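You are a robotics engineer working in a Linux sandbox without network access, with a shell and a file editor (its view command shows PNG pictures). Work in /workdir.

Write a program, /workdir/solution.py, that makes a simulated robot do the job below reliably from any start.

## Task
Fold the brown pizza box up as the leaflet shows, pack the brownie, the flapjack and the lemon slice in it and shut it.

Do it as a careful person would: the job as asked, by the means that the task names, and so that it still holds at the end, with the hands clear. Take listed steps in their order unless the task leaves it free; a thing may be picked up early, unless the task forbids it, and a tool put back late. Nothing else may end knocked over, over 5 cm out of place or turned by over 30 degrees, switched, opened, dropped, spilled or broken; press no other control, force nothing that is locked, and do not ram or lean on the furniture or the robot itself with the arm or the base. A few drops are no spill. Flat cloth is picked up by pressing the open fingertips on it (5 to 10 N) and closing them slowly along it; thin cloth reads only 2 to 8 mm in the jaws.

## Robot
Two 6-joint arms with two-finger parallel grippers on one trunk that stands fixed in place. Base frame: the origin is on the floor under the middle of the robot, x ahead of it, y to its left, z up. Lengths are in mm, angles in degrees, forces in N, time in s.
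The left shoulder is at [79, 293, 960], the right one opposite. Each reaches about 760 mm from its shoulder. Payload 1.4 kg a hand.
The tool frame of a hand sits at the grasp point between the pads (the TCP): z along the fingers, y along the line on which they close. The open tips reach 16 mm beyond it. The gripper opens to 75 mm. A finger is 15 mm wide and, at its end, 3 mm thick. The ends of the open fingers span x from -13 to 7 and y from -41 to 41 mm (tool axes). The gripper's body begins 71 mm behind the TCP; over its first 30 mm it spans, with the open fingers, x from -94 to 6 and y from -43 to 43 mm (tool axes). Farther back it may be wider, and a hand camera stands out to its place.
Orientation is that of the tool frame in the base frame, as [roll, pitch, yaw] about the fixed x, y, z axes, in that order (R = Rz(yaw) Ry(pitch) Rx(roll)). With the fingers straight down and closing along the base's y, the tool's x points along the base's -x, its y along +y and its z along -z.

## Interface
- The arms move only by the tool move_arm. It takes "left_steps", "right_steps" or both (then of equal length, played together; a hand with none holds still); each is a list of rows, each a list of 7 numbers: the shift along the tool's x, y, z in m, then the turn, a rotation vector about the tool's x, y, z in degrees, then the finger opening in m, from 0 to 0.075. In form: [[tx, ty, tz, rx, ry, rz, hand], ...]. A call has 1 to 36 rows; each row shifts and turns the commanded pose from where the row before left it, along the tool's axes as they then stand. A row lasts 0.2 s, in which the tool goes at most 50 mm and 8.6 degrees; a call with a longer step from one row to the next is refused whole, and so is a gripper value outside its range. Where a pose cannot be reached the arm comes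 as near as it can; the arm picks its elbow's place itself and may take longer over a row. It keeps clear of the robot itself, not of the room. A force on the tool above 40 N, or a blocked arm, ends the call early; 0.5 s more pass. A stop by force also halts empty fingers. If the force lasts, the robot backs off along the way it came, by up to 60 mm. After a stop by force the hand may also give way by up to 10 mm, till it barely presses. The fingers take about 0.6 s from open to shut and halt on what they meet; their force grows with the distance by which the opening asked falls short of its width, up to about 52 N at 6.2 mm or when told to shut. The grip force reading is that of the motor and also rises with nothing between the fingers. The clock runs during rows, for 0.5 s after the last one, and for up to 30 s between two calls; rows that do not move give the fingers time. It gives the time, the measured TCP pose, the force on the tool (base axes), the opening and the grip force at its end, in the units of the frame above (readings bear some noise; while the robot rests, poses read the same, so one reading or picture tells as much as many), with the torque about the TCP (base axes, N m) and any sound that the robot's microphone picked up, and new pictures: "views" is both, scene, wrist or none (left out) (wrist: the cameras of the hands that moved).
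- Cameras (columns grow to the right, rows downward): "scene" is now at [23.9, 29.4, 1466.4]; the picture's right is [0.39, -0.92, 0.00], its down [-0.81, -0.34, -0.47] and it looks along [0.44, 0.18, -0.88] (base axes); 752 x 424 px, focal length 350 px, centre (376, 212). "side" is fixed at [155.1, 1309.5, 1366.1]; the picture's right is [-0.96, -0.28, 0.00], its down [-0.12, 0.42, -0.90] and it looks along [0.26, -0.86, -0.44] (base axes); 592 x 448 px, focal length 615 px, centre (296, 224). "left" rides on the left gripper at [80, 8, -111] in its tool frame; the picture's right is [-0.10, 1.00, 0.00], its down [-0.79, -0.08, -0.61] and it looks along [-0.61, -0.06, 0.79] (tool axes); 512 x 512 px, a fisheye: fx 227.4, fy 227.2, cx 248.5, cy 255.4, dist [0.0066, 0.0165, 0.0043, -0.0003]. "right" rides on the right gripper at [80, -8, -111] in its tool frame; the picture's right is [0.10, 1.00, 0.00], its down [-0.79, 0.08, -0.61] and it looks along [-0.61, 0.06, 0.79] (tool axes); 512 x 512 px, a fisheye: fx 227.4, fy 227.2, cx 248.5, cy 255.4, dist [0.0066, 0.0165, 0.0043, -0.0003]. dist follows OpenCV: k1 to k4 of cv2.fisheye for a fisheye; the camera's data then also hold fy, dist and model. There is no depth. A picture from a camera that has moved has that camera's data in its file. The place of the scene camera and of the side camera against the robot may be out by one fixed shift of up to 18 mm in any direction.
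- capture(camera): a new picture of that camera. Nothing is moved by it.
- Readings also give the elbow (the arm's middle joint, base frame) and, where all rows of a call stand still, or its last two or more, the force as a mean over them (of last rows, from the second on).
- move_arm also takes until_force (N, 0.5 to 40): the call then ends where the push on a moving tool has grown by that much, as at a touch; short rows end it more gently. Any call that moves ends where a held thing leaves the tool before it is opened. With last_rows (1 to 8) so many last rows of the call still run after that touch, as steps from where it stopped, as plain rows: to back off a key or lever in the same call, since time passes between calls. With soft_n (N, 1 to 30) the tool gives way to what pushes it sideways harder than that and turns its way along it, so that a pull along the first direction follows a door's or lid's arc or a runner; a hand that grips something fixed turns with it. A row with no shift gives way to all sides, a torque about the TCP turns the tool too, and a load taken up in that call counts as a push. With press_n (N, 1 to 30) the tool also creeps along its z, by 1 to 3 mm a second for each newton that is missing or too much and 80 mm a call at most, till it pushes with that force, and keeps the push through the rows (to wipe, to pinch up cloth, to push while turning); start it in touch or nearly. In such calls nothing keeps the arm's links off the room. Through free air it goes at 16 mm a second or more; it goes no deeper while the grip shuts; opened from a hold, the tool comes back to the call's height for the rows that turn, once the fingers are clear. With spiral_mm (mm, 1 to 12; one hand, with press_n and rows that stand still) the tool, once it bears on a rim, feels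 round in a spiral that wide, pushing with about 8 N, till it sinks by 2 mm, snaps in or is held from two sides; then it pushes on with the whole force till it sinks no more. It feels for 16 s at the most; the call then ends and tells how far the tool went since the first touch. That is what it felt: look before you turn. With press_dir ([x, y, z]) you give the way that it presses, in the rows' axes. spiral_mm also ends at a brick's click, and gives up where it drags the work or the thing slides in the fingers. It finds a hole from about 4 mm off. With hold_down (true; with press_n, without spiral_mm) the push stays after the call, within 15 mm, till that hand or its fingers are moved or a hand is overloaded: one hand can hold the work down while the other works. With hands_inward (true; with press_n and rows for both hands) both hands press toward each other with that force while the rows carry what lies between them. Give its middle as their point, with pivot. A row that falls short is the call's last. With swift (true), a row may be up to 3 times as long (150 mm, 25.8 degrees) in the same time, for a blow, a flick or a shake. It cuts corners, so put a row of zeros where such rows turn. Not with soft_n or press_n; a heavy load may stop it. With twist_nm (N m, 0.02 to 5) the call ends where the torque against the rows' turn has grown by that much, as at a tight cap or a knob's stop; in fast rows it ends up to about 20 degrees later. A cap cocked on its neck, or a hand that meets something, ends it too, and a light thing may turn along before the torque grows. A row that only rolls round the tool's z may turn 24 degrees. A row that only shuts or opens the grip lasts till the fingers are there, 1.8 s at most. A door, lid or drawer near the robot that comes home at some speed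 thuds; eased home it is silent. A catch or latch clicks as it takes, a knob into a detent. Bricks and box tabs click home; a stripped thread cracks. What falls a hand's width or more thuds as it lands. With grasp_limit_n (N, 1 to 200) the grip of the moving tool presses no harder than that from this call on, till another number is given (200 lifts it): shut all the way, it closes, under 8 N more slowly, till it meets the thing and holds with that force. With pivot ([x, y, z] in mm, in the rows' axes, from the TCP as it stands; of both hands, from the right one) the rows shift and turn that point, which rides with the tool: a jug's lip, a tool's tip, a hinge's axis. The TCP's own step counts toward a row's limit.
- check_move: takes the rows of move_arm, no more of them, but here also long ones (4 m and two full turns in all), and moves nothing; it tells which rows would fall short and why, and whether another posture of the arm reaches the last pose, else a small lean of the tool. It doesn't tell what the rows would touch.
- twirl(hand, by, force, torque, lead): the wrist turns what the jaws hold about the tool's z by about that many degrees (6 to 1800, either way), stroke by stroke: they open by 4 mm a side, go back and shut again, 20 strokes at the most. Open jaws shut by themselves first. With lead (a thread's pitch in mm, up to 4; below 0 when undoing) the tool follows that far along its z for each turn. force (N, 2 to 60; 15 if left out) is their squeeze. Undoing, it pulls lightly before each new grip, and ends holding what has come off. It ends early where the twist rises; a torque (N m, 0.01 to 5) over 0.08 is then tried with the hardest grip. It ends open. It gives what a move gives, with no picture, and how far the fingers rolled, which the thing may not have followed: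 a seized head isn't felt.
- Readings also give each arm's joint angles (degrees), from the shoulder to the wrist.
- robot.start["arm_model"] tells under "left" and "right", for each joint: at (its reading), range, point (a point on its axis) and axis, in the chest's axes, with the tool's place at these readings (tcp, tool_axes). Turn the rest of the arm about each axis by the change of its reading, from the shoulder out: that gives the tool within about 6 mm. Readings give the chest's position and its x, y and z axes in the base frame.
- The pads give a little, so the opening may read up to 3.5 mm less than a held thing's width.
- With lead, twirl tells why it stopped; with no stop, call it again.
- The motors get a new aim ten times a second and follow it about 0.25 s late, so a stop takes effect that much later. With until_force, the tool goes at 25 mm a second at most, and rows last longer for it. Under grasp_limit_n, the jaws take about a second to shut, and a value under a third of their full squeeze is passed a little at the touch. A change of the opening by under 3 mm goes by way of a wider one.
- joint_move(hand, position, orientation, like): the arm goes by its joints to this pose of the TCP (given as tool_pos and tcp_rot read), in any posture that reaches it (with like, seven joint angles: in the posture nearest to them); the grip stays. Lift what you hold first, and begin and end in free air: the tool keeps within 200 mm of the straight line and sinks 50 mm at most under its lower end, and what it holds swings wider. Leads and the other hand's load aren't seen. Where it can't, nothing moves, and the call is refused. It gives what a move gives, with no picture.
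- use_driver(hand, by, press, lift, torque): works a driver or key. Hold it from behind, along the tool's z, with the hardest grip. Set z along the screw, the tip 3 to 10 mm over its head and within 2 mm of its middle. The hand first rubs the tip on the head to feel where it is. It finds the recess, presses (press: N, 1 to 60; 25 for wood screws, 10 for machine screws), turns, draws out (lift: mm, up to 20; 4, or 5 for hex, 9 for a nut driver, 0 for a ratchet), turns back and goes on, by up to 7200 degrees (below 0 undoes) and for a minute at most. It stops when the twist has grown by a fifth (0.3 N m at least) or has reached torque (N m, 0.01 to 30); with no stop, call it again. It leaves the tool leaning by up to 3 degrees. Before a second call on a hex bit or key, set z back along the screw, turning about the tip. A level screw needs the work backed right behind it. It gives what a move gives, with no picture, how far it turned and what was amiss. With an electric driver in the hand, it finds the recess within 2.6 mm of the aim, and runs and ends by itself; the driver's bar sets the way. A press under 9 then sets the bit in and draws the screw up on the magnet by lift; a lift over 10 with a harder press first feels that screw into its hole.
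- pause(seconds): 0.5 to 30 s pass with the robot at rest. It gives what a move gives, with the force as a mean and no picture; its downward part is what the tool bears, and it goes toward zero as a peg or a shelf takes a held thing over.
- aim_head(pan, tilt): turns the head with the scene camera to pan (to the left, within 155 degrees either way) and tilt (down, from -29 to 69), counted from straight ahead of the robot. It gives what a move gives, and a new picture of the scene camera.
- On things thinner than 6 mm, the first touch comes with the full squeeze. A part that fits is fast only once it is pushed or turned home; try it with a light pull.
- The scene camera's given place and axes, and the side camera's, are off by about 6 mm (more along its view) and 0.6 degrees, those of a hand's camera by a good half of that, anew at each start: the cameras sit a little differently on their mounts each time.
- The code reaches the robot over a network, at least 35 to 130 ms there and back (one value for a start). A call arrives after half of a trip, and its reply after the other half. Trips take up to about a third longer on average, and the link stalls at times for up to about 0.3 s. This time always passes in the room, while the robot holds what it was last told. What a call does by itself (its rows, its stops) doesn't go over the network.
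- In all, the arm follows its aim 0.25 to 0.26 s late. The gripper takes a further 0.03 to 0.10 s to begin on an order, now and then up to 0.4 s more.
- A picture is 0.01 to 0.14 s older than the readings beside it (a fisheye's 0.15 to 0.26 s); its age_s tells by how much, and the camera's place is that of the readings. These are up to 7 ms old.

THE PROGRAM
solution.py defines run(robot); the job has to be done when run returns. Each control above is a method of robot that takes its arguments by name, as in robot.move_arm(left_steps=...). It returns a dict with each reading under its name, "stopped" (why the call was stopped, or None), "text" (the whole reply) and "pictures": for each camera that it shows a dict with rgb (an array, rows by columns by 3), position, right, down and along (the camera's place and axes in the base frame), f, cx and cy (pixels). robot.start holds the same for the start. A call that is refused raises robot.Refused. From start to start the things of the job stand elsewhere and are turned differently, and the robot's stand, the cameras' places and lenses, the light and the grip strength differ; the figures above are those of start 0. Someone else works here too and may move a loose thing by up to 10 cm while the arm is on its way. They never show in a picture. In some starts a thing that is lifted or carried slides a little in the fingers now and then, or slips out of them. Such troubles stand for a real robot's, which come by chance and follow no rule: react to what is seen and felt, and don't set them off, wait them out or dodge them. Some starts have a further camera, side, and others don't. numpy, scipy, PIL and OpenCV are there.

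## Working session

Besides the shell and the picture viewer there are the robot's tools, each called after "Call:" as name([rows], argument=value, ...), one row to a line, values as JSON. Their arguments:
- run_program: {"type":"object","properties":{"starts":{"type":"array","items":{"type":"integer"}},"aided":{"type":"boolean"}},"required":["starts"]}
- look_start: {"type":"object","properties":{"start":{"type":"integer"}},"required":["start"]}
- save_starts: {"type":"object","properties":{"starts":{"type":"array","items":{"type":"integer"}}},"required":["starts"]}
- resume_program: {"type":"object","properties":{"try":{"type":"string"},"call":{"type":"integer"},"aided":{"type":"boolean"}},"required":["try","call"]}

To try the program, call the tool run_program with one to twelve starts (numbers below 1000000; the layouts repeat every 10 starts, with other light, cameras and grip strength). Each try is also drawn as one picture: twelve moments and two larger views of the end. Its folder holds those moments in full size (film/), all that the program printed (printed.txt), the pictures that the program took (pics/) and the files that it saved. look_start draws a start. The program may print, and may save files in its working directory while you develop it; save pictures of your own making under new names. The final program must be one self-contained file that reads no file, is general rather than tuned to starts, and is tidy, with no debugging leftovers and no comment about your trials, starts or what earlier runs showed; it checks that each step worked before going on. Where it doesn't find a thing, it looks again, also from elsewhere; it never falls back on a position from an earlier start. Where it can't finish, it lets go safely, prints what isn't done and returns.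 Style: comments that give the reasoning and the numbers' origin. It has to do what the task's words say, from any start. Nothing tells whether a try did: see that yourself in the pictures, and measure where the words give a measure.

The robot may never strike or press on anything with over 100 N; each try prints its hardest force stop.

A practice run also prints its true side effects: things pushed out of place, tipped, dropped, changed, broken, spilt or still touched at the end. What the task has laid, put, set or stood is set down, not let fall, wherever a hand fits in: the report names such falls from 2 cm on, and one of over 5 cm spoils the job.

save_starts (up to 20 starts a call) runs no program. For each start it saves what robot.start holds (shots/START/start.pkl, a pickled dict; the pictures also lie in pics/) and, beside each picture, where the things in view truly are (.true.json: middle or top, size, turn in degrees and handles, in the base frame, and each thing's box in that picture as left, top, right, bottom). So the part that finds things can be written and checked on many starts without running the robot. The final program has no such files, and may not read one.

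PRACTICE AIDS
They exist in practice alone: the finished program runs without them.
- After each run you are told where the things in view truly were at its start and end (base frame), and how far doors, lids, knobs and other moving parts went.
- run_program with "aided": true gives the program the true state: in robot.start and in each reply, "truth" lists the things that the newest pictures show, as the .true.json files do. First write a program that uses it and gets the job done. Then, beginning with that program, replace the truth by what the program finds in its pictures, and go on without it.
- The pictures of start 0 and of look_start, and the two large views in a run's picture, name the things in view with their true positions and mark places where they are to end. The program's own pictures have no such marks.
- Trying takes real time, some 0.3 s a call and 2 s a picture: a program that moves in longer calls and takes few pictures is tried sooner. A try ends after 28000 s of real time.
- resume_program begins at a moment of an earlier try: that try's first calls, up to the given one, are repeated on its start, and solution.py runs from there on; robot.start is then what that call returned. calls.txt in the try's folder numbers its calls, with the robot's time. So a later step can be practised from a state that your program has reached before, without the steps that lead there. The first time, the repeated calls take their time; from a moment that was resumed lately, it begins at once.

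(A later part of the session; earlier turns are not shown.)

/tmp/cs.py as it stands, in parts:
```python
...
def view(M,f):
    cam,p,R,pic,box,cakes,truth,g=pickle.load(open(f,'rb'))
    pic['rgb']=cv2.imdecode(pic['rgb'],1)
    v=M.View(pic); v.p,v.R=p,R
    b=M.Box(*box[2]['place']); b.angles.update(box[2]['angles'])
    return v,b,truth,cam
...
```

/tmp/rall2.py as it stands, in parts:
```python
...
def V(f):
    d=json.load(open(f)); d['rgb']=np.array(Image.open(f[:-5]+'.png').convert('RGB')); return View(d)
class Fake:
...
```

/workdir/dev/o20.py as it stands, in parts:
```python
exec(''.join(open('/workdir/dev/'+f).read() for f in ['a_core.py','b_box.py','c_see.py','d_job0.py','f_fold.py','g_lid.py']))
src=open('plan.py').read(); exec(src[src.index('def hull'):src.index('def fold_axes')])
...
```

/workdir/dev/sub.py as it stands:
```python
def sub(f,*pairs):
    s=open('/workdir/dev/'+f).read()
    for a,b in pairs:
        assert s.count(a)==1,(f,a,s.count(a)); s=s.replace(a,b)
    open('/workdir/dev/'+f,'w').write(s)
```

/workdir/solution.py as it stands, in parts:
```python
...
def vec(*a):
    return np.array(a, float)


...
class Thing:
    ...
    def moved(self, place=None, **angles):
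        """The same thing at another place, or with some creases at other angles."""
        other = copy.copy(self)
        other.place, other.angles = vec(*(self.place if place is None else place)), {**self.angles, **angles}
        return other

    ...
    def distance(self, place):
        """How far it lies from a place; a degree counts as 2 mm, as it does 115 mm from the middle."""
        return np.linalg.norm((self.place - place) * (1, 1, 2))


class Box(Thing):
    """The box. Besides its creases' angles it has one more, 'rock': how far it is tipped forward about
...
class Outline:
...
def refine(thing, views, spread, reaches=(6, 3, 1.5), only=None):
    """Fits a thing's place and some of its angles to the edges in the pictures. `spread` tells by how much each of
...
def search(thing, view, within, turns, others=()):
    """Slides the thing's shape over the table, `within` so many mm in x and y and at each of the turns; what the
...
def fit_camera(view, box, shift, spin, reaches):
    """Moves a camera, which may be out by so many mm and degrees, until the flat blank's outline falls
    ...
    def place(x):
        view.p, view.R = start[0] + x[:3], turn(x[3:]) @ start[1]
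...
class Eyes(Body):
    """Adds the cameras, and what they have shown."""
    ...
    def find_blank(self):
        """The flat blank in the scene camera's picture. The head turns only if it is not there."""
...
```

View /workdir/tmp/s503.png

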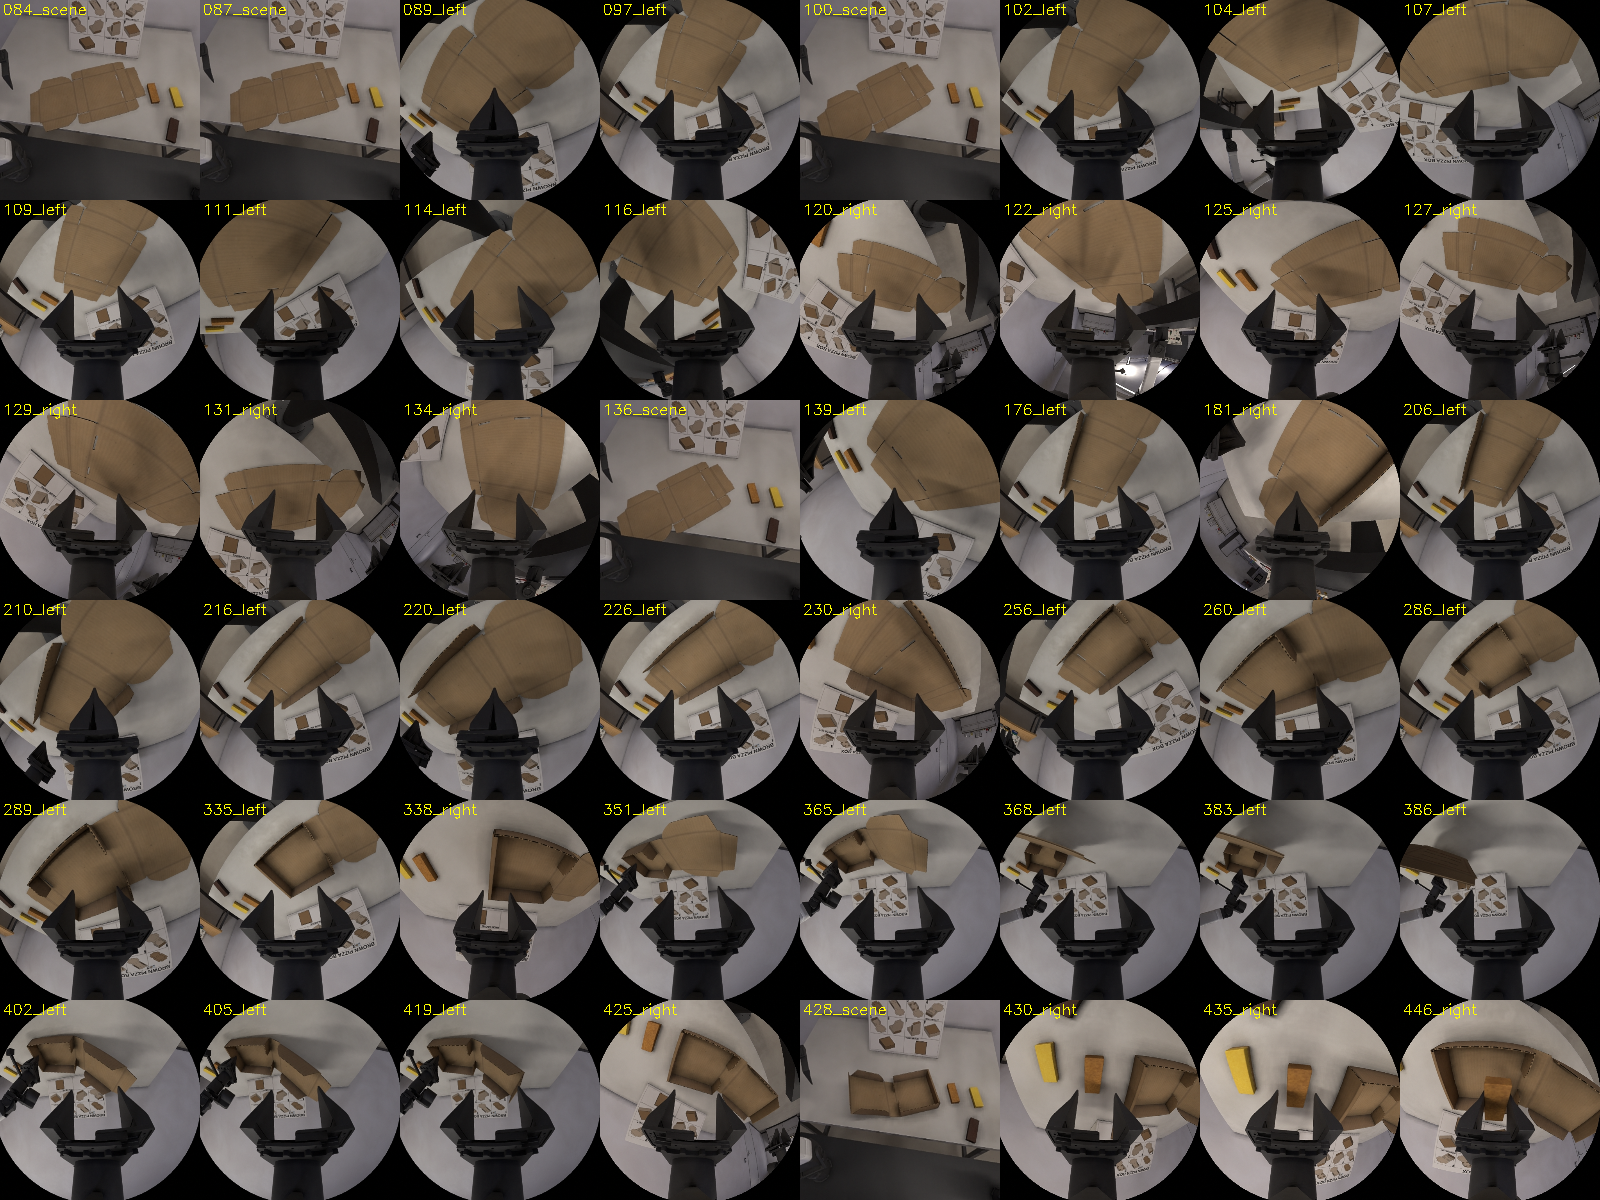

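```bash
cd /workdir && cat > /tmp/c507.py <<'E'
import sys; sys.path.insert(0,'/tmp')
from rall2 import *
for run in ('094_start507','094_start506','094_start508'):
    v=V(sorted(glob.glob(f'runs/{run}/pics/*_scene.json'))[-1]); b,s=search(Box(480,150,0),v,vec(220,320),np.arange(-60,61,5))
    b=refine(b,[v],{'place':(20,20,10)},(4,2,1.5)); print(run,s,fit_camera(copy.copy(v),b,15,.8,(12,6,3,2)) is not None)
# the second survey's pictures (blank at the folding place), for steadiness
for run in sorted(glob.glob('runs/094_start*')):
    sc=sorted(glob.glob(f'{run}/pics/*_scene.json')); n=[int(os.path.basename(f)[:3]) for f in sc]
    k=[i for i in range(len(n)-1) if 30<=n[i+1]-n[i]<=40]
    for i in k[:1]:
        a,b=(Eyes.find_blank(Fake(V(f)))[0] for f in sc[i:i+2]); print(run,n[i],a.place.round(1),round(a.distance(b.place),1))
E
timeout 120 python3 /tmp/c507.py; python3 /tmp/lint.py | tail -1; cp solution.py solution_095.py; rm -rf dev_bak_095; cp -r dev dev_bak_095; diff solution_094.py solution.py
```

```text
094_start507 0.22420295 True
094_start506 0.22601885 False
094_start508 0.22321609 False
runs/094_start500 80 [421.3 110.8  36.1] 0.3
runs/094_start501 53 [430.3 119.5  34.8] 0.2
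runs/094_start502 53 [430.9 126.1  36.9] 0.1
runs/094_start503 100 [435.6 117.1  36.1] 0.3
runs/094_start504 53 [424.4 130.   33.5] 0.5
runs/094_start505 107 [423.4 125.3  35.7] 0.5
runs/094_start506 41 [437.8 120.9  38.7] 0.2
runs/094_start507 107 [407.1 109.   35.2] 0.6
runs/094_start508 93 [410.4 119.6  36.9] 0.1
runs/094_start509 77 [428.7 116.5  36.2] 0.4
runs/094_start510 99 [417.  128.1  36.6] 0.6
runs/094_start518 94 [406.  129.9  34.6] 0.8
lines 2321 {120: 43, 130: 0, 140: 0, 150: 0}
931,932c931,935
<             if score > 0.35:
<                 return refine(blank, [view], {'place': (20, 20, 10)}, (4, 2, 1.5)), view
---
>             blank, seen = refine(blank, [view], {'place': (20, 20, 10)}, (4, 2, 1.5)), copy.copy(view)
>             # The camera may sit 25 mm higher or lower than it reads. The blank then looks 3 % too small or too large and
>             # has no one best place. So the camera is fitted to it, and the level part of that shift is given to the blank.
>             if fit_camera(seen, blank, 15, 0.8, (12, 6, 3, 2)) is not None or score > 0.35:
>                 return blank.moved(blank.place - (seen.p - view.p) * (1, 1, 0)), view
```

```bash
cd /workdir/dev && PYTHONPATH=.:$PYTHONPATH python3 - <<'E'
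from sub import sub
sub('d_job0.py',("""            blank, seen = refine(blank, [view], {'place': (20, 20, 10)}, (4, 2, 1.5)), copy.copy(view)
            # The camera may sit 25 mm higher or lower than it reads. The blank then looks 3 % too small or too large and
            # has no one best place. So the camera is fitted to it, and the level part of that shift is given to the blank.
            if fit_camera(seen, blank, 15, 0.8, (12, 6, 3, 2)) is not None or score > 0.35:
                return blank.moved(blank.place - (seen.p - view.p) * (1, 1, 0)), view
""","""            if score > 0.28:
                blank, seen = refine(blank, [view], {'place': (20, 20, 10)}, (4, 2, 1.5)), copy.copy(view)
                # The camera may sit 25 mm higher or lower than it reads. The blank then looks 3 % off in size and has no
                # one best place. So the camera is fitted to it, and the level part of that shift is given to the blank.
                fit_camera(seen, blank, 15, 0.8, (12, 6, 3, 2))
                return blank.moved(blank.place - (seen.p - view.p) * (1, 1, 0)), view
"""))
E
cd /workdir && ./mkfinal && cp solution.py /tmp/solution_095.py && cp solution.py solution_095.py && rm -rf dev_bak_095 && cp -r dev dev_bak_095 && timeout 100 python3 /tmp/c507.py | tail -4; python3 /tmp/lint.py | tail -1; diff solution_094.py solution.py
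```

```text
2321 solution.py
181:        q = q + self.way * (PLAY + np.where(self.way > 0, self.drag[1], self.drag[0]))
630:        fitting = (inner > WARM) & np.where(self.clear[:, None], inner - outer > 0.15, outer > WARM)
runs/094_start508 93 [410.4 119.6  36.9] 0.1
runs/094_start509 77 [428.7 116.5  36.2] 0.4
runs/094_start510 99 [417.  128.1  36.6] 0.6
runs/094_start518 94 [406.  129.9  34.6] 0.8
lines 2322 {120: 42, 130: 0, 140: 0, 150: 0}
931,932c931,936
<             if score > 0.35:
<                 return refine(blank, [view], {'place': (20, 20, 10)}, (4, 2, 1.5)), view
---
>             if score > 0.28:
>                 blank, seen = refine(blank, [view], {'place': (20, 20, 10)}, (4, 2, 1.5)), copy.copy(view)
>                 # The camera may sit 25 mm higher or lower than it reads. The blank then looks 3 % off in size and has no
>                 # one best place. So the camera is fitted to it, and the level part of that shift is given to the blank.
>                 fit_camera(seen, blank, 15, 0.8, (12, 6, 3, 2))
>                 return blank.moved(blank.place - (seen.p - view.p) * (1, 1, 0)), view
```

Call:
run_program(starts=[503,701,812,923,1034,1145,1256,1367,1478,1589,1690,1703])

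```text
start 503: the program ran to its end; ended at 1023 s after 462 calls; force stops 0; side effects: none; picture: runs/095_start503/film.png
truly, at the start (base frame, mm): brown pizza box middle [457.0, 71.0, 741.0], turned 22.0 degrees; brownie middle [300.0, -272.0, 750.0], turned 165.0 degrees; brown pizza box inside top [456.0, 73.0, 743.0], turned 22.0 degrees; flapjack middle [467.0, -188.0, 750.0], turned -166.0 degrees; lemon slice middle [460.0, -303.0, 750.0], turned -168.0 degrees; brown pizza box left back ear middle [301.0, 140.0, 741.0], turned to 0.0 degrees (shut 90.0, open 0.0); brown pizza box left side middle [348.0, 26.0, 741.0], turned to 0.0 degrees (shut 90.0, open 0.0); brown pizza box back wall middle [410.0, 185.0, 741.0], turned to -0.0 degrees (shut 90.0, open 0.0); brown pizza box left lid wing middle [264.0, 257.0, 741.0], turned to 0.0 degrees (shut 90.0, open 0.0); brown pizza box left front ear middle [394.0, -87.0, 741.0], turned to -0.0 degrees (shut 90.0, open 0.0); brown pizza box lid middle [365.0, 294.0, 741.0], turned to 0.0 degrees (shut 90.0, open 0.0); brown pizza box front wall middle [504.0, -43.0, 741.0], turned to -0.0 degrees (shut 90.0, open 0.0); brown pizza box right back ear middle [520.0, 230.0, 741.0], turned to 0.0 degrees (shut 90.0, open 0.0); brown pizza box right side middle [566.0, 116.0, 741.0], turned to 0.0 degrees (shut 90.0, open 0.0); brown pizza box wall top middle [515.0, -70.0, 741.0], turned to -0.0 degrees (shut 90.0, open 0.0); brown pizza box right lid wing middle [464.0, 339.0, 741.0], turned to 0.0 degrees (shut 90.0, open 0.0)
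truly, at the end (base frame, mm): brown pizza box middle [428.0, 76.0, 741.0], turned 4.0 degrees; brownie middle [416.0, 35.0, 753.0], turned -176.0 degrees; brown pizza box inside top [427.0, 78.0, 743.0], turned 4.0 degrees; flapjack middle [419.0, 139.0, 753.0], turned -180.0 degrees; lemon slice middle [416.0, 96.0, 753.0], turned -179.0 degrees; brown pizza box left back ear middle [359.0, 165.0, 768.0], turned to 89.6 degrees (shut 90.0, open 0.0); brown pizza box back wall middle [421.0, 173.0, 768.0], turned to 89.0 degrees (shut 90.0, open 0.0); brown pizza box right back ear middle [483.0, 173.0, 768.0], turned to 89.6 degrees (shut 90.0, open 0.0); brown pizza box lid middle [427.0, 82.0, 791.0], turned to 93.0 degrees (shut 90.0, open 0.0); brown pizza box left lid wing middle [340.0, 73.0, 770.0], turned to 88.8 degrees (shut 90.0, open 0.0); brown pizza box left side middle [336.0, 69.0, 768.0], turned to 89.5 degrees (shut 90.0, open 0.0); brown pizza box right lid wing middle [514.0, 85.0, 770.0], turned to 89.8 degrees (shut 90.0, open 0.0); brown pizza box right side middle [519.0, 82.0, 768.0], turned to 89.5 degrees (shut 90.0, open 0.0); brown pizza box wall top middle [434.0, -17.0, 795.0], turned to 80.7 degrees (shut 90.0, open 0.0); brown pizza box left front ear middle [372.0, -22.0, 768.0], turned to 89.6 degrees (shut 90.0, open 0.0); brown pizza box lid flap middle [434.0, -10.0, 766.0], turned to 87.0 degrees (shut 90.0, open 0.0)
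truly, parts that move: brown pizza box left back ear turns from 90 (shut) to 0 (open) degrees: 0 at the start, -21.8 to 155.8 on the way, 89.6 at the end; brown pizza box left side turns from 90 (shut) to 0 (open) degrees: 0 at the start, 0 to 144.1 on the way, 89.5 at the end; brown pizza box back wall turns from 90 (shut) to 0 (open) degrees: -0 at the start, -1.7 to 90.5 on the way, 89 at the end; brown pizza box left lid wing turns from 90 (shut) to 0 (open) degrees: 0 at the start, -0.9 to 150.8 on the way, 88.8 at the end; brown pizza box left front ear turns from 90 (shut) to 0 (open) degrees: -0 at the start, -21.9 to 148.7 on the way, 89.6 at the end; brown pizza box lid turns from 90 (shut) to 0 (open) degrees: 0 at the start, -1.2 to 93 on the way, 93 at the end; brown pizza box front wall turns from 90 (shut) to 0 (open) degrees: -0 at the start, -0.1 to 90.6 on the way, 89.5 at the end; brown pizza box right back ear turns from 90 (shut) to 0 (open) degrees: 0 at the start, -17.6 to 145.2 on the way, 89.6 at the end
The box is folded, packed and shut.

start 701: the program ran to its end; ended at 1097 s after 470 calls; force stops 0; side effects: none; picture: runs/095_start701/film.png
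truly, at the start (base frame, mm): brown pizza box middle [496.0, 136.0, 741.0], turned 2.0 degrees; brownie middle [418.0, -224.0, 750.0], turned 92.0 degrees; brown pizza box inside top [496.0, 137.0, 743.0], turned 2.0 degrees; flapjack middle [545.0, -190.0, 750.0], turned 36.0 degrees; lemon slice middle [711.0, -198.0, 750.0], turned 18.0 degrees; brown pizza box left side middle [378.0, 132.0, 741.0], turned to 0.0 degrees (shut 90.0, open 0.0); brown pizza box left front ear middle [381.0, 10.0, 741.0], turned to -0.0 degrees (shut 90.0, open 0.0); brown pizza box left back ear middle [374.0, 255.0, 741.0], turned to 0.0 degrees (shut 90.0, open 0.0); brown pizza box front wall middle [499.0, 13.0, 741.0], turned to -0.0 degrees (shut 90.0, open 0.0); brown pizza box wall top middle [500.0, -17.0, 741.0], turned to -0.0 degrees (shut 90.0, open 0.0); brown pizza box back wall middle [492.0, 259.0, 741.0], turned to -0.0 degrees (shut 90.0, open 0.0); brown pizza box inner wall middle [501.0, -47.0, 741.0], turned to -0.0 degrees (shut 90.0, open 0.0); brown pizza box left lid wing middle [381.0, 377.0, 741.0], turned to 0.0 degrees (shut 90.0, open 0.0); brown pizza box right side middle [614.0, 139.0, 741.0], turned to 0.0 degrees (shut 90.0, open 0.0); brown pizza box right front ear middle [617.0, 17.0, 741.0], turned to -0.0 degrees (shut 90.0, open 0.0); brown pizza box lid middle [489.0, 377.0, 741.0], turned to 0.0 degrees (shut 90.0, open 0.0)
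truly, at the end (base frame, mm): brown pizza box middle [444.0, 88.0, 741.0], turned 5.0 degrees; brownie middle [431.0, 150.0, 753.0], turned 2.0 degrees; brown pizza box inside top [444.0, 89.0, 743.0], turned 5.0 degrees; flapjack middle [431.0, 108.0, 753.0], turned 4.0 degrees; lemon slice middle [435.0, 49.0, 753.0], turned 7.0 degrees; brown pizza box left back ear middle [373.0, 175.0, 768.0], turned to 89.6 degrees (shut 90.0, open 0.0); brown pizza box back wall middle [435.0, 184.0, 768.0], turned to 89.6 degrees (shut 90.0, open 0.0); brown pizza box right back ear middle [498.0, 186.0, 768.0], turned to 89.6 degrees (shut 90.0, open 0.0); brown pizza box lid middle [444.0, 93.0, 791.0], turned to 92.4 degrees (shut 90.0, open 0.0); brown pizza box left lid wing middle [357.0, 82.0, 770.0], turned to 89.5 degrees (shut 90.0, open 0.0); brown pizza box left side middle [353.0, 79.0, 768.0], turned to 89.5 degrees (shut 90.0, open 0.0); brown pizza box right lid wing middle [531.0, 98.0, 770.0], turned to 89.0 degrees (shut 90.0, open 0.0); brown pizza box right side middle [535.0, 96.0, 768.0], turned to 89.5 degrees (shut 90.0, open 0.0); brown pizza box wall top middle [453.0, -5.0, 795.0], turned to 81.2 degrees (shut 90.0, open 0.0); brown pizza box left front ear middle [390.0, -11.0, 768.0], turned to 89.6 degrees (shut 90.0, open 0.0); brown pizza box lid flap middle [452.0, 2.0, 766.0], turned to 87.7 degrees (shut 90.0, open 0.0)
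truly, parts that move: brown pizza box left side turns from 90 (shut) to 0 (open) degrees: 0 at the start, 0 to 142.5 on the way, 89.5 at the end; brown pizza box left front ear turns from 90 (shut) to 0 (open) degrees: -0 at the start, -17.5 to 147.4 on the way, 89.6 at the end; brown pizza box left back ear turns from 90 (shut) to 0 (open) degrees: 0 at the start, -17.4 to 148 on the way, 89.6 at the end; brown pizza box front wall turns from 90 (shut) to 0 (open) degrees: -0 at the start, -0.1 to 90.7 on the way, 89.5 at the end; brown pizza box wall top turns from 90 (shut) to 0 (open) degrees: -0 at the start, -0.3 to 98.1 on the way, 81.2 at the end; brown pizza box back wall turns from 90 (shut) to 0 (open) degrees: -0 at the start, -2.4 to 90.5 on the way, 89.6 at the end; brown pizza box inner wall turns from 90 (shut) to 0 (open) degrees: -0 at the start, -0 to 109.2 on the way, 98 at the end; brown pizza box left lid wing turns from 90 (shut) to 0 (open) degrees: 0 at the start, -0.5 to 152.3 on the way, 89.5 at the end
The box is folded, packed and shut.

start 812: the program ran to its end; ended at 1042 s after 454 calls; force stops 0; side effects: none; picture: runs/095_start812/film.png
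truly, at the start (base frame, mm): brown pizza box middle [497.0, 46.0, 741.0], turned 17.0 degrees; brownie middle [374.0, -317.0, 750.0], turned 42.0 degrees; brown pizza box inside top [497.0, 48.0, 743.0], turned 17.0 degrees; flapjack middle [518.0, -269.0, 750.0], turned 28.0 degrees; lemon slice middle [666.0, -298.0, 750.0], turned 90.0 degrees; brown pizza box left back ear middle [349.0, 129.0, 741.0], turned to 0.0 degrees (shut 90.0, open 0.0); brown pizza box left side middle [384.0, 12.0, 741.0], turned to 0.0 degrees (shut 90.0, open 0.0); brown pizza box left front ear middle [420.0, -105.0, 741.0], turned to -0.0 degrees (shut 90.0, open 0.0); brown pizza box left lid wing middle [324.0, 249.0, 741.0], turned to 0.0 degrees (shut 90.0, open 0.0); brown pizza box back wall middle [462.0, 164.0, 741.0], turned to -0.0 degrees (shut 90.0, open 0.0); brown pizza box inner wall middle [550.0, -129.0, 741.0], turned to -0.0 degrees (shut 90.0, open 0.0); brown pizza box wall top middle [541.0, -101.0, 741.0], turned to -0.0 degrees (shut 90.0, open 0.0); brown pizza box front wall middle [533.0, -72.0, 741.0], turned to -0.0 degrees (shut 90.0, open 0.0); brown pizza box lid middle [428.0, 277.0, 741.0], turned to 0.0 degrees (shut 90.0, open 0.0); brown pizza box right back ear middle [575.0, 197.0, 741.0], turned to 0.0 degrees (shut 90.0, open 0.0); brown pizza box right side middle [611.0, 80.0, 741.0], turned to 0.0 degrees (shut 90.0, open 0.0)
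truly, at the end (base frame, mm): brown pizza box middle [425.0, 80.0, 741.0], turned 5.0 degrees; brownie middle [417.0, 100.0, 753.0], turned 1.0 degrees; brown pizza box inside top [425.0, 82.0, 743.0], turned 5.0 degrees; flapjack middle [412.0, 141.0, 753.0], turned 1.0 degrees; lemon slice middle [420.0, 42.0, 753.0], turned -174.0 degrees; brown pizza box left back ear middle [355.0, 168.0, 768.0], turned to 89.5 degrees (shut 90.0, open 0.0); brown pizza box back wall middle [417.0, 177.0, 768.0], turned to 88.9 degrees (shut 90.0, open 0.0); brown pizza box right back ear middle [480.0, 178.0, 768.0], turned to 89.5 degrees (shut 90.0, open 0.0); brown pizza box lid middle [425.0, 86.0, 791.0], turned to 93.2 degrees (shut 90.0, open 0.0); brown pizza box left lid wing middle [338.0, 76.0, 770.0], turned to 90.4 degrees (shut 90.0, open 0.0); brown pizza box left side middle [334.0, 73.0, 768.0], turned to 89.5 degrees (shut 90.0, open 0.0); brown pizza box right lid wing middle [512.0, 90.0, 770.0], turned to 89.5 degrees (shut 90.0, open 0.0); brown pizza box right side middle [517.0, 87.0, 768.0], turned to 89.5 degrees (shut 90.0, open 0.0); brown pizza box wall top middle [433.0, -13.0, 795.0], turned to 79.9 degrees (shut 90.0, open 0.0); brown pizza box left front ear middle [371.0, -18.0, 768.0], turned to 89.6 degrees (shut 90.0, open 0.0); brown pizza box lid flap middle [432.0, -5.0, 766.0], turned to 86.8 degrees (shut 90.0, open 0.0)
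truly, parts that move: brown pizza box left back ear turns from 90 (shut) to 0 (open) degrees: 0 at the start, -18.8 to 155.3 on the way, 89.5 at the end; brown pizza box left side turns from 90 (shut) to 0 (open) degrees: 0 at the start, 0 to 143 on the way, 89.5 at the end; brown pizza box left front ear turns from 90 (shut) to 0 (open) degrees: -0 at the start, -18.9 to 149.8 on the way, 89.6 at the end; brown pizza box left lid wing turns from 90 (shut) to 0 (open) degrees: 0 at the start, -0.4 to 153.6 on the way, 90.4 at the end; brown pizza box back wall turns from 90 (shut) to 0 (open) degrees: -0 at the start, -0.8 to 90.5 on the way, 88.9 at the end; brown pizza box inner wall turns from 90 (shut) to 0 (open) degrees: -0 at the start, -0 to 110 on the way, 99.2 at the end; brown pizza box wall top turns from 90 (shut) to 0 (open) degrees: -0 at the start, -0.3 to 98.1 on the way, 79.9 at the end; brown pizza box front wall turns from 90 (shut) to 0 (open) degrees: -0 at the start, -0.5 to 90.7 on the way, 89.6 at the end
The box is folded, packed and shut.

start 923: the program ran to its end; ended at 1061 s after 468 calls; force stops 0; side effects: none; picture: runs/095_start923/film.png
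truly, at the start (base frame, mm): brown pizza box middle [457.0, 71.0, 741.0], turned 22.0 degrees; brownie middle [300.0, -272.0, 750.0], turned 165.0 degrees; brown pizza box inside top [456.0, 73.0, 743.0], turned 22.0 degrees; flapjack middle [467.0, -188.0, 750.0], turned -166.0 degrees; lemon slice middle [460.0, -303.0, 750.0], turned -168.0 degrees; brown pizza box left back ear middle [301.0, 140.0, 741.0], turned to 0.0 degrees (shut 90.0, open 0.0); brown pizza box left side middle [348.0, 26.0, 741.0], turned to 0.0 degrees (shut 90.0, open 0.0); brown pizza box left front ear middle [394.0, -87.0, 741.0], turned to -0.0 degrees (shut 90.0, open 0.0); brown pizza box back wall middle [410.0, 185.0, 741.0], turned to -0.0 degrees (shut 90.0, open 0.0); brown pizza box left lid wing middle [264.0, 257.0, 741.0], turned to 0.0 degrees (shut 90.0, open 0.0); brown pizza box inner wall middle [526.0, -98.0, 741.0], turned to -0.0 degrees (shut 90.0, open 0.0); brown pizza box wall top middle [515.0, -70.0, 741.0], turned to -0.0 degrees (shut 90.0, open 0.0); brown pizza box front wall middle [504.0, -43.0, 741.0], turned to -0.0 degrees (shut 90.0, open 0.0); brown pizza box lid middle [365.0, 294.0, 741.0], turned to 0.0 degrees (shut 90.0, open 0.0); brown pizza box right back ear middle [520.0, 230.0, 741.0], turned to 0.0 degrees (shut 90.0, open 0.0); brown pizza box right side middle [566.0, 116.0, 741.0], turned to 0.0 degrees (shut 90.0, open 0.0)
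truly, at the end (base frame, mm): brown pizza box middle [426.0, 81.0, 741.0], turned 4.0 degrees; brownie middle [421.0, 40.0, 753.0], turned -176.0 degrees; brown pizza box inside top [426.0, 83.0, 743.0], turned 4.0 degrees; flapjack middle [414.0, 140.0, 753.0], turned -178.0 degrees; lemon slice middle [422.0, 100.0, 753.0], turned -179.0 degrees; brown pizza box left back ear middle [357.0, 169.0, 768.0], turned to 90.0 degrees (shut 90.0, open 0.0); brown pizza box back wall middle [419.0, 178.0, 768.0], turned to 88.5 degrees (shut 90.0, open 0.0); brown pizza box right back ear middle [481.0, 179.0, 768.0], turned to 89.5 degrees (shut 90.0, open 0.0); brown pizza box lid middle [426.0, 87.0, 791.0], turned to 93.6 degrees (shut 90.0, open 0.0); brown pizza box left lid wing middle [339.0, 78.0, 770.0], turned to 88.8 degrees (shut 90.0, open 0.0); brown pizza box left side middle [335.0, 74.0, 768.0], turned to 89.6 degrees (shut 90.0, open 0.0); brown pizza box right lid wing middle [513.0, 91.0, 770.0], turned to 89.8 degrees (shut 90.0, open 0.0); brown pizza box right side middle [518.0, 88.0, 768.0], turned to 89.6 degrees (shut 90.0, open 0.0); brown pizza box wall top middle [434.0, -12.0, 795.0], turned to 80.9 degrees (shut 90.0, open 0.0); brown pizza box left front ear middle [372.0, -17.0, 768.0], turned to 89.6 degrees (shut 90.0, open 0.0); brown pizza box lid flap middle [433.0, -4.0, 766.0], turned to 86.3 degrees (shut 90.0, open 0.0)
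truly, parts that move: brown pizza box left back ear turns from 90 (shut) to 0 (open) degrees: 0 at the start, -23.1 to 158.8 on the way, 90 at the end; brown pizza box left side turns from 90 (shut) to 0 (open) degrees: 0 at the start, 0 to 144.6 on the way, 89.6 at the end; brown pizza box left front ear turns from 90 (shut) to 0 (open) degrees: -0 at the start, -23.2 to 147.4 on the way, 89.6 at the end; brown pizza box back wall turns from 90 (shut) to 0 (open) degrees: -0 at the start, -2.4 to 90.5 on the way, 88.5 at the end; brown pizza box left lid wing turns from 90 (shut) to 0 (open) degrees: 0 at the start, -0.9 to 150.7 on the way, 88.8 at the end; brown pizza box inner wall turns from 90 (shut) to 0 (open) degrees: -0 at the start, -0 to 109.6 on the way, 98.2 at the end; brown pizza box wall top turns from 90 (shut) to 0 (open) degrees: -0 at the start, -0.5 to 98.3 on the way, 80.9 at the end; brown pizza box front wall turns from 90 (shut) to 0 (open) degrees: -0 at the start, -0.1 to 90.6 on the way, 89.5 at the end
locking the front wall: the finger slipped off the inner wall
The box is folded, packed and shut.

start 1034: the program ran to its end; ended at 1097 s after 471 calls; force stops 0; side effects: none; picture: runs/095_start1034/film.png
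truly, at the start (base frame, mm): brown pizza box middle [389.0, 133.0, 741.0], turned -11.0 degrees; brownie middle [327.0, -165.0, 750.0], turned 137.0 degrees; brown pizza box inside top [389.0, 135.0, 743.0], turned -11.0 degrees; flapjack middle [475.0, -177.0, 750.0], turned 128.0 degrees; lemon slice middle [594.0, -144.0, 750.0], turned 126.0 degrees; brown pizza box inner wall middle [353.0, -46.0, 741.0], turned to -0.0 degrees (shut 90.0, open 0.0); brown pizza box wall top middle [359.0, -17.0, 741.0], turned to -0.0 degrees (shut 90.0, open 0.0); brown pizza box left side middle [273.0, 156.0, 741.0], turned to 0.0 degrees (shut 90.0, open 0.0); brown pizza box front wall middle [365.0, 12.0, 741.0], turned to -0.0 degrees (shut 90.0, open 0.0); brown pizza box left front ear middle [249.0, 35.0, 741.0], turned to -0.0 degrees (shut 90.0, open 0.0); brown pizza box right front ear middle [481.0, -10.0, 741.0], turned to -0.0 degrees (shut 90.0, open 0.0); brown pizza box left back ear middle [296.0, 276.0, 741.0], turned to 0.0 degrees (shut 90.0, open 0.0); brown pizza box back wall middle [412.0, 254.0, 741.0], turned to -0.0 degrees (shut 90.0, open 0.0); brown pizza box right side middle [505.0, 110.0, 741.0], turned to 0.0 degrees (shut 90.0, open 0.0); brown pizza box right back ear middle [528.0, 230.0, 741.0], turned to 0.0 degrees (shut 90.0, open 0.0); brown pizza box left lid wing middle [330.0, 394.0, 741.0], turned to 0.0 degrees (shut 90.0, open 0.0)
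truly, at the end (base frame, mm): brown pizza box middle [425.0, 82.0, 741.0], turned 5.0 degrees; brownie middle [427.0, 100.0, 753.0], turned 180.0 degrees; brown pizza box inside top [425.0, 84.0, 743.0], turned 5.0 degrees; flapjack middle [415.0, 142.0, 753.0], turned -178.0 degrees; lemon slice middle [416.0, 42.0, 753.0], turned -174.0 degrees; brown pizza box left back ear middle [354.0, 169.0, 768.0], turned to 89.5 degrees (shut 90.0, open 0.0); brown pizza box back wall middle [416.0, 179.0, 768.0], turned to 88.8 degrees (shut 90.0, open 0.0); brown pizza box right back ear middle [478.0, 181.0, 768.0], turned to 89.5 degrees (shut 90.0, open 0.0); brown pizza box lid middle [425.0, 88.0, 791.0], turned to 93.3 degrees (shut 90.0, open 0.0); brown pizza box left lid wing middle [338.0, 77.0, 770.0], turned to 89.0 degrees (shut 90.0, open 0.0); brown pizza box left side middle [334.0, 74.0, 768.0], turned to 89.5 degrees (shut 90.0, open 0.0); brown pizza box right lid wing middle [512.0, 94.0, 770.0], turned to 89.5 degrees (shut 90.0, open 0.0); brown pizza box right side middle [516.0, 91.0, 768.0], turned to 89.5 degrees (shut 90.0, open 0.0); brown pizza box wall top middle [434.0, -11.0, 795.0], turned to 79.7 degrees (shut 90.0, open 0.0); brown pizza box left front ear middle [372.0, -17.0, 768.0], turned to 89.6 degrees (shut 90.0, open 0.0); brown pizza box lid flap middle [433.0, -3.0, 766.0], turned to 86.7 degrees (shut 90.0, open 0.0)
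truly, parts that move: brown pizza box inner wall turns from 90 (shut) to 0 (open) degrees: -0 at the start, -0 to 109.8 on the way, 99.4 at the end; brown pizza box wall top turns from 90 (shut) to 0 (open) degrees: -0 at the start, -0.2 to 97.4 on the way, 79.7 at the end; brown pizza box left side turns from 90 (shut) to 0 (open) degrees: 0 at the start, 0 to 145.4 on the way, 89.5 at the end; brown pizza box front wall turns from 90 (shut) to 0 (open) degrees: -0 at the start, -0.1 to 90.5 on the way, 89.6 at the end; brown pizza box left front ear turns from 90 (shut) to 0 (open) degrees: -0 at the start, -25.3 to 146.9 on the way, 89.6 at the end; brown pizza box right front ear turns from 90 (shut) to 0 (open) degrees: -0 at the start, -17.7 to 149.3 on the way, 89.6 at the end; brown pizza box left back ear turns from 90 (shut) to 0 (open) degrees: 0 at the start, -25.3 to 154 on the way, 89.5 at the end; brown pizza box back wall turns from 90 (shut) to 0 (open) degrees: -0 at the start, -2.4 to 90.5 on the way, 88.8 at the end
packing the brownie: the brownie has been moved
The box is folded, packed and shut.

start 1145: the program ran to its end; ended at 1261 s after 560 calls; force stops 0; side effects: none; picture: runs/095_start1145/film.png
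truly, at the start (base frame, mm): brown pizza box middle [479.0, 292.0, 741.0], turned 21.0 degrees; brownie middle [408.0, -150.0, 750.0], turned -4.0 degrees; brown pizza box inside top [479.0, 294.0, 743.0], turned 21.0 degrees; flapjack middle [396.0, -24.0, 750.0], turned -55.0 degrees; lemon slice middle [528.0, -44.0, 750.0], turned 160.0 degrees; brown pizza box left side middle [369.0, 250.0, 741.0], turned to 0.0 degrees (shut 90.0, open 0.0); brown pizza box left front ear middle [413.0, 136.0, 741.0], turned to -0.0 degrees (shut 90.0, open 0.0); brown pizza box left back ear middle [325.0, 365.0, 741.0], turned to 0.0 degrees (shut 90.0, open 0.0); brown pizza box front wall middle [523.0, 177.0, 741.0], turned to -0.0 degrees (shut 90.0, open 0.0); brown pizza box back wall middle [435.0, 407.0, 741.0], turned to -0.0 degrees (shut 90.0, open 0.0); brown pizza box wall top middle [534.0, 149.0, 741.0], turned to -0.0 degrees (shut 90.0, open 0.0); brown pizza box inner wall middle [544.0, 122.0, 741.0], turned to -0.0 degrees (shut 90.0, open 0.0); brown pizza box left lid wing middle [291.0, 482.0, 741.0], turned to 0.0 degrees (shut 90.0, open 0.0); brown pizza box right side middle [590.0, 334.0, 741.0], turned to 0.0 degrees (shut 90.0, open 0.0); brown pizza box lid middle [393.0, 518.0, 741.0], turned to 0.0 degrees (shut 90.0, open 0.0); brown pizza box right front ear middle [633.0, 220.0, 741.0], turned to -0.0 degrees (shut 90.0, open 0.0)
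truly, at the end (base frame, mm): brown pizza box middle [430.0, 80.0, 741.0], turned 5.0 degrees; brownie middle [422.0, 38.0, 753.0], turned 4.0 degrees; brown pizza box inside top [430.0, 82.0, 743.0], turned 5.0 degrees; flapjack middle [423.0, 99.0, 753.0], turned -179.0 degrees; lemon slice middle [417.0, 140.0, 753.0], turned -177.0 degrees; brown pizza box left back ear middle [359.0, 167.0, 768.0], turned to 90.3 degrees (shut 90.0, open 0.0); brown pizza box back wall middle [421.0, 177.0, 768.0], turned to 88.8 degrees (shut 90.0, open 0.0); brown pizza box right back ear middle [484.0, 179.0, 768.0], turned to 89.5 degrees (shut 90.0, open 0.0); brown pizza box lid middle [429.0, 86.0, 791.0], turned to 93.3 degrees (shut 90.0, open 0.0); brown pizza box left lid wing middle [342.0, 76.0, 770.0], turned to 88.2 degrees (shut 90.0, open 0.0); brown pizza box left side middle [338.0, 72.0, 768.0], turned to 89.6 degrees (shut 90.0, open 0.0); brown pizza box right lid wing middle [516.0, 91.0, 770.0], turned to 89.6 degrees (shut 90.0, open 0.0); brown pizza box right side middle [521.0, 88.0, 768.0], turned to 89.5 degrees (shut 90.0, open 0.0); brown pizza box wall top middle [438.0, -13.0, 795.0], turned to 80.7 degrees (shut 90.0, open 0.0); brown pizza box left front ear middle [376.0, -18.0, 768.0], turned to 89.6 degrees (shut 90.0, open 0.0); brown pizza box lid flap middle [437.0, -5.0, 766.0], turned to 86.7 degrees (shut 90.0, open 0.0)
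truly, parts that move: brown pizza box left side turns from 90 (shut) to 0 (open) degrees: 0 at the start, 0 to 144.1 on the way, 89.6 at the end; brown pizza box left front ear turns from 90 (shut) to 0 (open) degrees: -0 at the start, -21.8 to 143.2 on the way, 89.6 at the end; brown pizza box left back ear turns from 90 (shut) to 0 (open) degrees: 0 at the start, -21.8 to 158.1 on the way, 90.3 at the end; brown pizza box front wall turns from 90 (shut) to 0 (open) degrees: -0 at the start, -0.4 to 90.4 on the way, 89.5 at the end; brown pizza box back wall turns from 90 (shut) to 0 (open) degrees: -0 at the start, -2.5 to 90.5 on the way, 88.8 at the end; brown pizza box wall top turns from 90 (shut) to 0 (open) degrees: -0 at the start, -0.2 to 97.1 on the way, 80.7 at the end; brown pizza box inner wall turns from 90 (shut) to 0 (open) degrees: -0 at the start, -0 to 110.6 on the way, 98.5 at the end; brown pizza box left lid wing turns from 90 (shut) to 0 (open) degrees: 0 at the start, -1 to 151.3 on the way, 88.2 at the end
locking the front wall: the finger slipped off the inner wall
locking the front wall: the finger slipped off the inner wall
packing the flapjack: the flapjack has been moved
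The box is folded, packed and shut.

start 1256: the program ran to its end; ended at 1083 s after 478 calls; force stops 0; side effects: none; picture: runs/095_start1256/film.png
truly, at the start (base frame, mm): brown pizza box middle [492.0, 44.0, 741.0], turned 18.0 degrees; brownie middle [371.0, -211.0, 750.0], turned 83.0 degrees; brown pizza box inside top [492.0, 46.0, 743.0], turned 18.0 degrees; flapjack middle [484.0, -273.0, 750.0], turned -77.0 degrees; lemon slice middle [611.0, -240.0, 750.0], turned 16.0 degrees; brown pizza box left back ear middle [342.0, 124.0, 741.0], turned to 0.0 degrees (shut 90.0, open 0.0); brown pizza box left side middle [380.0, 7.0, 741.0], turned to 0.0 degrees (shut 90.0, open 0.0); brown pizza box left lid wing middle [314.0, 243.0, 741.0], turned to 0.0 degrees (shut 90.0, open 0.0); brown pizza box left front ear middle [418.0, -109.0, 741.0], turned to -0.0 degrees (shut 90.0, open 0.0); brown pizza box back wall middle [454.0, 161.0, 741.0], turned to -0.0 degrees (shut 90.0, open 0.0); brown pizza box lid middle [417.0, 273.0, 741.0], turned to 0.0 degrees (shut 90.0, open 0.0); brown pizza box inner wall middle [549.0, -130.0, 741.0], turned to -0.0 degrees (shut 90.0, open 0.0); brown pizza box wall top middle [540.0, -102.0, 741.0], turned to -0.0 degrees (shut 90.0, open 0.0); brown pizza box front wall middle [531.0, -73.0, 741.0], turned to -0.0 degrees (shut 90.0, open 0.0); brown pizza box right back ear middle [567.0, 197.0, 741.0], turned to 0.0 degrees (shut 90.0, open 0.0); brown pizza box right side middle [605.0, 81.0, 741.0], turned to 0.0 degrees (shut 90.0, open 0.0)
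truly, at the end (base frame, mm): brown pizza box middle [433.0, 91.0, 741.0], turned 6.0 degrees; brownie middle [418.0, 151.0, 753.0], turned 4.0 degrees; brown pizza box inside top [433.0, 93.0, 743.0], turned 6.0 degrees; flapjack middle [420.0, 109.0, 753.0], turned 1.0 degrees; lemon slice middle [428.0, 53.0, 753.0], turned 5.0 degrees; brown pizza box left back ear middle [362.0, 178.0, 768.0], turned to 89.5 degrees (shut 90.0, open 0.0); brown pizza box back wall middle [424.0, 188.0, 768.0], turned to 88.8 degrees (shut 90.0, open 0.0); brown pizza box right back ear middle [486.0, 190.0, 768.0], turned to 89.5 degrees (shut 90.0, open 0.0); brown pizza box lid middle [432.0, 97.0, 791.0], turned to 93.3 degrees (shut 90.0, open 0.0); brown pizza box left lid wing middle [346.0, 86.0, 770.0], turned to 89.4 degrees (shut 90.0, open 0.0); brown pizza box left side middle [342.0, 82.0, 768.0], turned to 89.5 degrees (shut 90.0, open 0.0); brown pizza box right lid wing middle [520.0, 103.0, 770.0], turned to 89.2 degrees (shut 90.0, open 0.0); brown pizza box right side middle [524.0, 100.0, 768.0], turned to 89.5 degrees (shut 90.0, open 0.0); brown pizza box wall top middle [442.0, -2.0, 795.0], turned to 80.4 degrees (shut 90.0, open 0.0); brown pizza box left front ear middle [380.0, -8.0, 768.0], turned to 89.6 degrees (shut 90.0, open 0.0); brown pizza box lid flap middle [441.0, 6.0, 766.0], turned to 86.7 degrees (shut 90.0, open 0.0)
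truly, parts that move: brown pizza box left back ear turns from 90 (shut) to 0 (open) degrees: 0 at the start, -16.4 to 156.1 on the way, 89.5 at the end; brown pizza box left side turns from 90 (shut) to 0 (open) degrees: 0 at the start, 0 to 142.2 on the way, 89.5 at the end; brown pizza box left lid wing turns from 90 (shut) to 0 (open) degrees: 0 at the start, -0.9 to 152.6 on the way, 89.4 at the end; brown pizza box left front ear turns from 90 (shut) to 0 (open) degrees: -0 at the start, -16.5 to 153.3 on the way, 89.6 at the end; brown pizza box back wall turns from 90 (shut) to 0 (open) degrees: -0 at the start, -1.8 to 90.5 on the way, 88.8 at the end; brown pizza box lid turns from 90 (shut) to 0 (open) degrees: 0 at the start, -1.3 to 93.3 on the way, 93.3 at the end; brown pizza box inner wall turns from 90 (shut) to 0 (open) degrees: -0 at the start, -0 to 107 on the way, 98.7 at the end; brown pizza box wall top turns from 90 (shut) to 0 (open) degrees: -0 at the start, -0.2 to 98.3 on the way, 80.4 at the end
The box is folded, packed and shut.

start 1367: the program ran to its end; ended at 1122 s after 503 calls; force stops 0; side effects: none; picture: runs/095_start1367/film.png
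truly, at the start (base frame, mm): brown pizza box middle [444.0, 280.0, 741.0], turned 12.0 degrees; brownie middle [331.0, -145.0, 750.0], turned -84.0 degrees; brown pizza box inside top [444.0, 282.0, 743.0], turned 12.0 degrees; flapjack middle [580.0, -145.0, 750.0], turned -82.0 degrees; lemon slice middle [432.0, -47.0, 750.0], turned 159.0 degrees; brown pizza box left side middle [329.0, 255.0, 741.0], turned to 0.0 degrees (shut 90.0, open 0.0); brown pizza box left front ear middle [355.0, 136.0, 741.0], turned to -0.0 degrees (shut 90.0, open 0.0); brown pizza box front wall middle [470.0, 160.0, 741.0], turned to -0.0 degrees (shut 90.0, open 0.0); brown pizza box wall top middle [476.0, 130.0, 741.0], turned to -0.0 degrees (shut 90.0, open 0.0); brown pizza box left back ear middle [303.0, 375.0, 741.0], turned to 0.0 degrees (shut 90.0, open 0.0); brown pizza box inner wall middle [483.0, 102.0, 741.0], turned to -0.0 degrees (shut 90.0, open 0.0); brown pizza box back wall middle [419.0, 401.0, 741.0], turned to -0.0 degrees (shut 90.0, open 0.0); brown pizza box right side middle [560.0, 305.0, 741.0], turned to 0.0 degrees (shut 90.0, open 0.0); brown pizza box right front ear middle [585.0, 185.0, 741.0], turned to -0.0 degrees (shut 90.0, open 0.0); brown pizza box left lid wing middle [288.0, 497.0, 741.0], turned to 0.0 degrees (shut 90.0, open 0.0); brown pizza box right back ear middle [534.0, 425.0, 741.0], turned to 0.0 degrees (shut 90.0, open 0.0)
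truly, at the end (base frame, mm): brown pizza box middle [414.0, 87.0, 741.0], turned 4.0 degrees; brownie middle [406.0, 107.0, 753.0], turned -178.0 degrees; brown pizza box inside top [414.0, 89.0, 743.0], turned 4.0 degrees; flapjack middle [408.0, 46.0, 753.0], turned -176.0 degrees; lemon slice middle [407.0, 148.0, 753.0], turned -178.0 degrees; brown pizza box left back ear middle [345.0, 175.0, 768.0], turned to 89.5 degrees (shut 90.0, open 0.0); brown pizza box back wall middle [407.0, 184.0, 768.0], turned to 88.3 degrees (shut 90.0, open 0.0); brown pizza box right back ear middle [469.0, 185.0, 768.0], turned to 89.5 degrees (shut 90.0, open 0.0); brown pizza box lid middle [414.0, 93.0, 791.0], turned to 93.8 degrees (shut 90.0, open 0.0); brown pizza box left lid wing middle [327.0, 84.0, 770.0], turned to 89.3 degrees (shut 90.0, open 0.0); brown pizza box left side middle [323.0, 80.0, 768.0], turned to 89.6 degrees (shut 90.0, open 0.0); brown pizza box right lid wing middle [501.0, 97.0, 770.0], turned to 89.4 degrees (shut 90.0, open 0.0); brown pizza box right side middle [506.0, 94.0, 768.0], turned to 89.6 degrees (shut 90.0, open 0.0); brown pizza box wall top middle [422.0, -6.0, 795.0], turned to 81.1 degrees (shut 90.0, open 0.0); brown pizza box left front ear middle [359.0, -11.0, 768.0], turned to 89.6 degrees (shut 90.0, open 0.0); brown pizza box lid flap middle [421.0, 2.0, 766.0], turned to 86.1 degrees (shut 90.0, open 0.0)
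truly, parts that move: brown pizza box left side turns from 90 (shut) to 0 (open) degrees: 0 at the start, 0 to 146.2 on the way, 89.6 at the end; brown pizza box left front ear turns from 90 (shut) to 0 (open) degrees: -0 at the start, -27.7 to 147.1 on the way, 89.6 at the end; brown pizza box front wall turns from 90 (shut) to 0 (open) degrees: -0 at the start, -0.1 to 90.5 on the way, 89.5 at the end; brown pizza box wall top turns from 90 (shut) to 0 (open) degrees: -0 at the start, -0.3 to 98 on the way, 81.1 at the end; brown pizza box left back ear turns from 90 (shut) to 0 (open) degrees: 0 at the start, -27.7 to 157.3 on the way, 89.5 at the end; brown pizza box inner wall turns from 90 (shut) to 0 (open) degrees: -0 at the start, -0 to 109 on the way, 98 at the end; brown pizza box back wall turns from 90 (shut) to 0 (open) degrees: -0 at the start, -0.8 to 90.5 on the way, 88.3 at the end; brown pizza box right side turns from 90 (shut) to 0 (open) degrees: 0 at the start, 0 to 141.9 on the way, 89.6 at the end
The box is folded, packed and shut.

start 1478: the program ran to its end; ended at 1086 s after 486 calls; force stops 0; side effects: none; picture: runs/095_start1478/film.png
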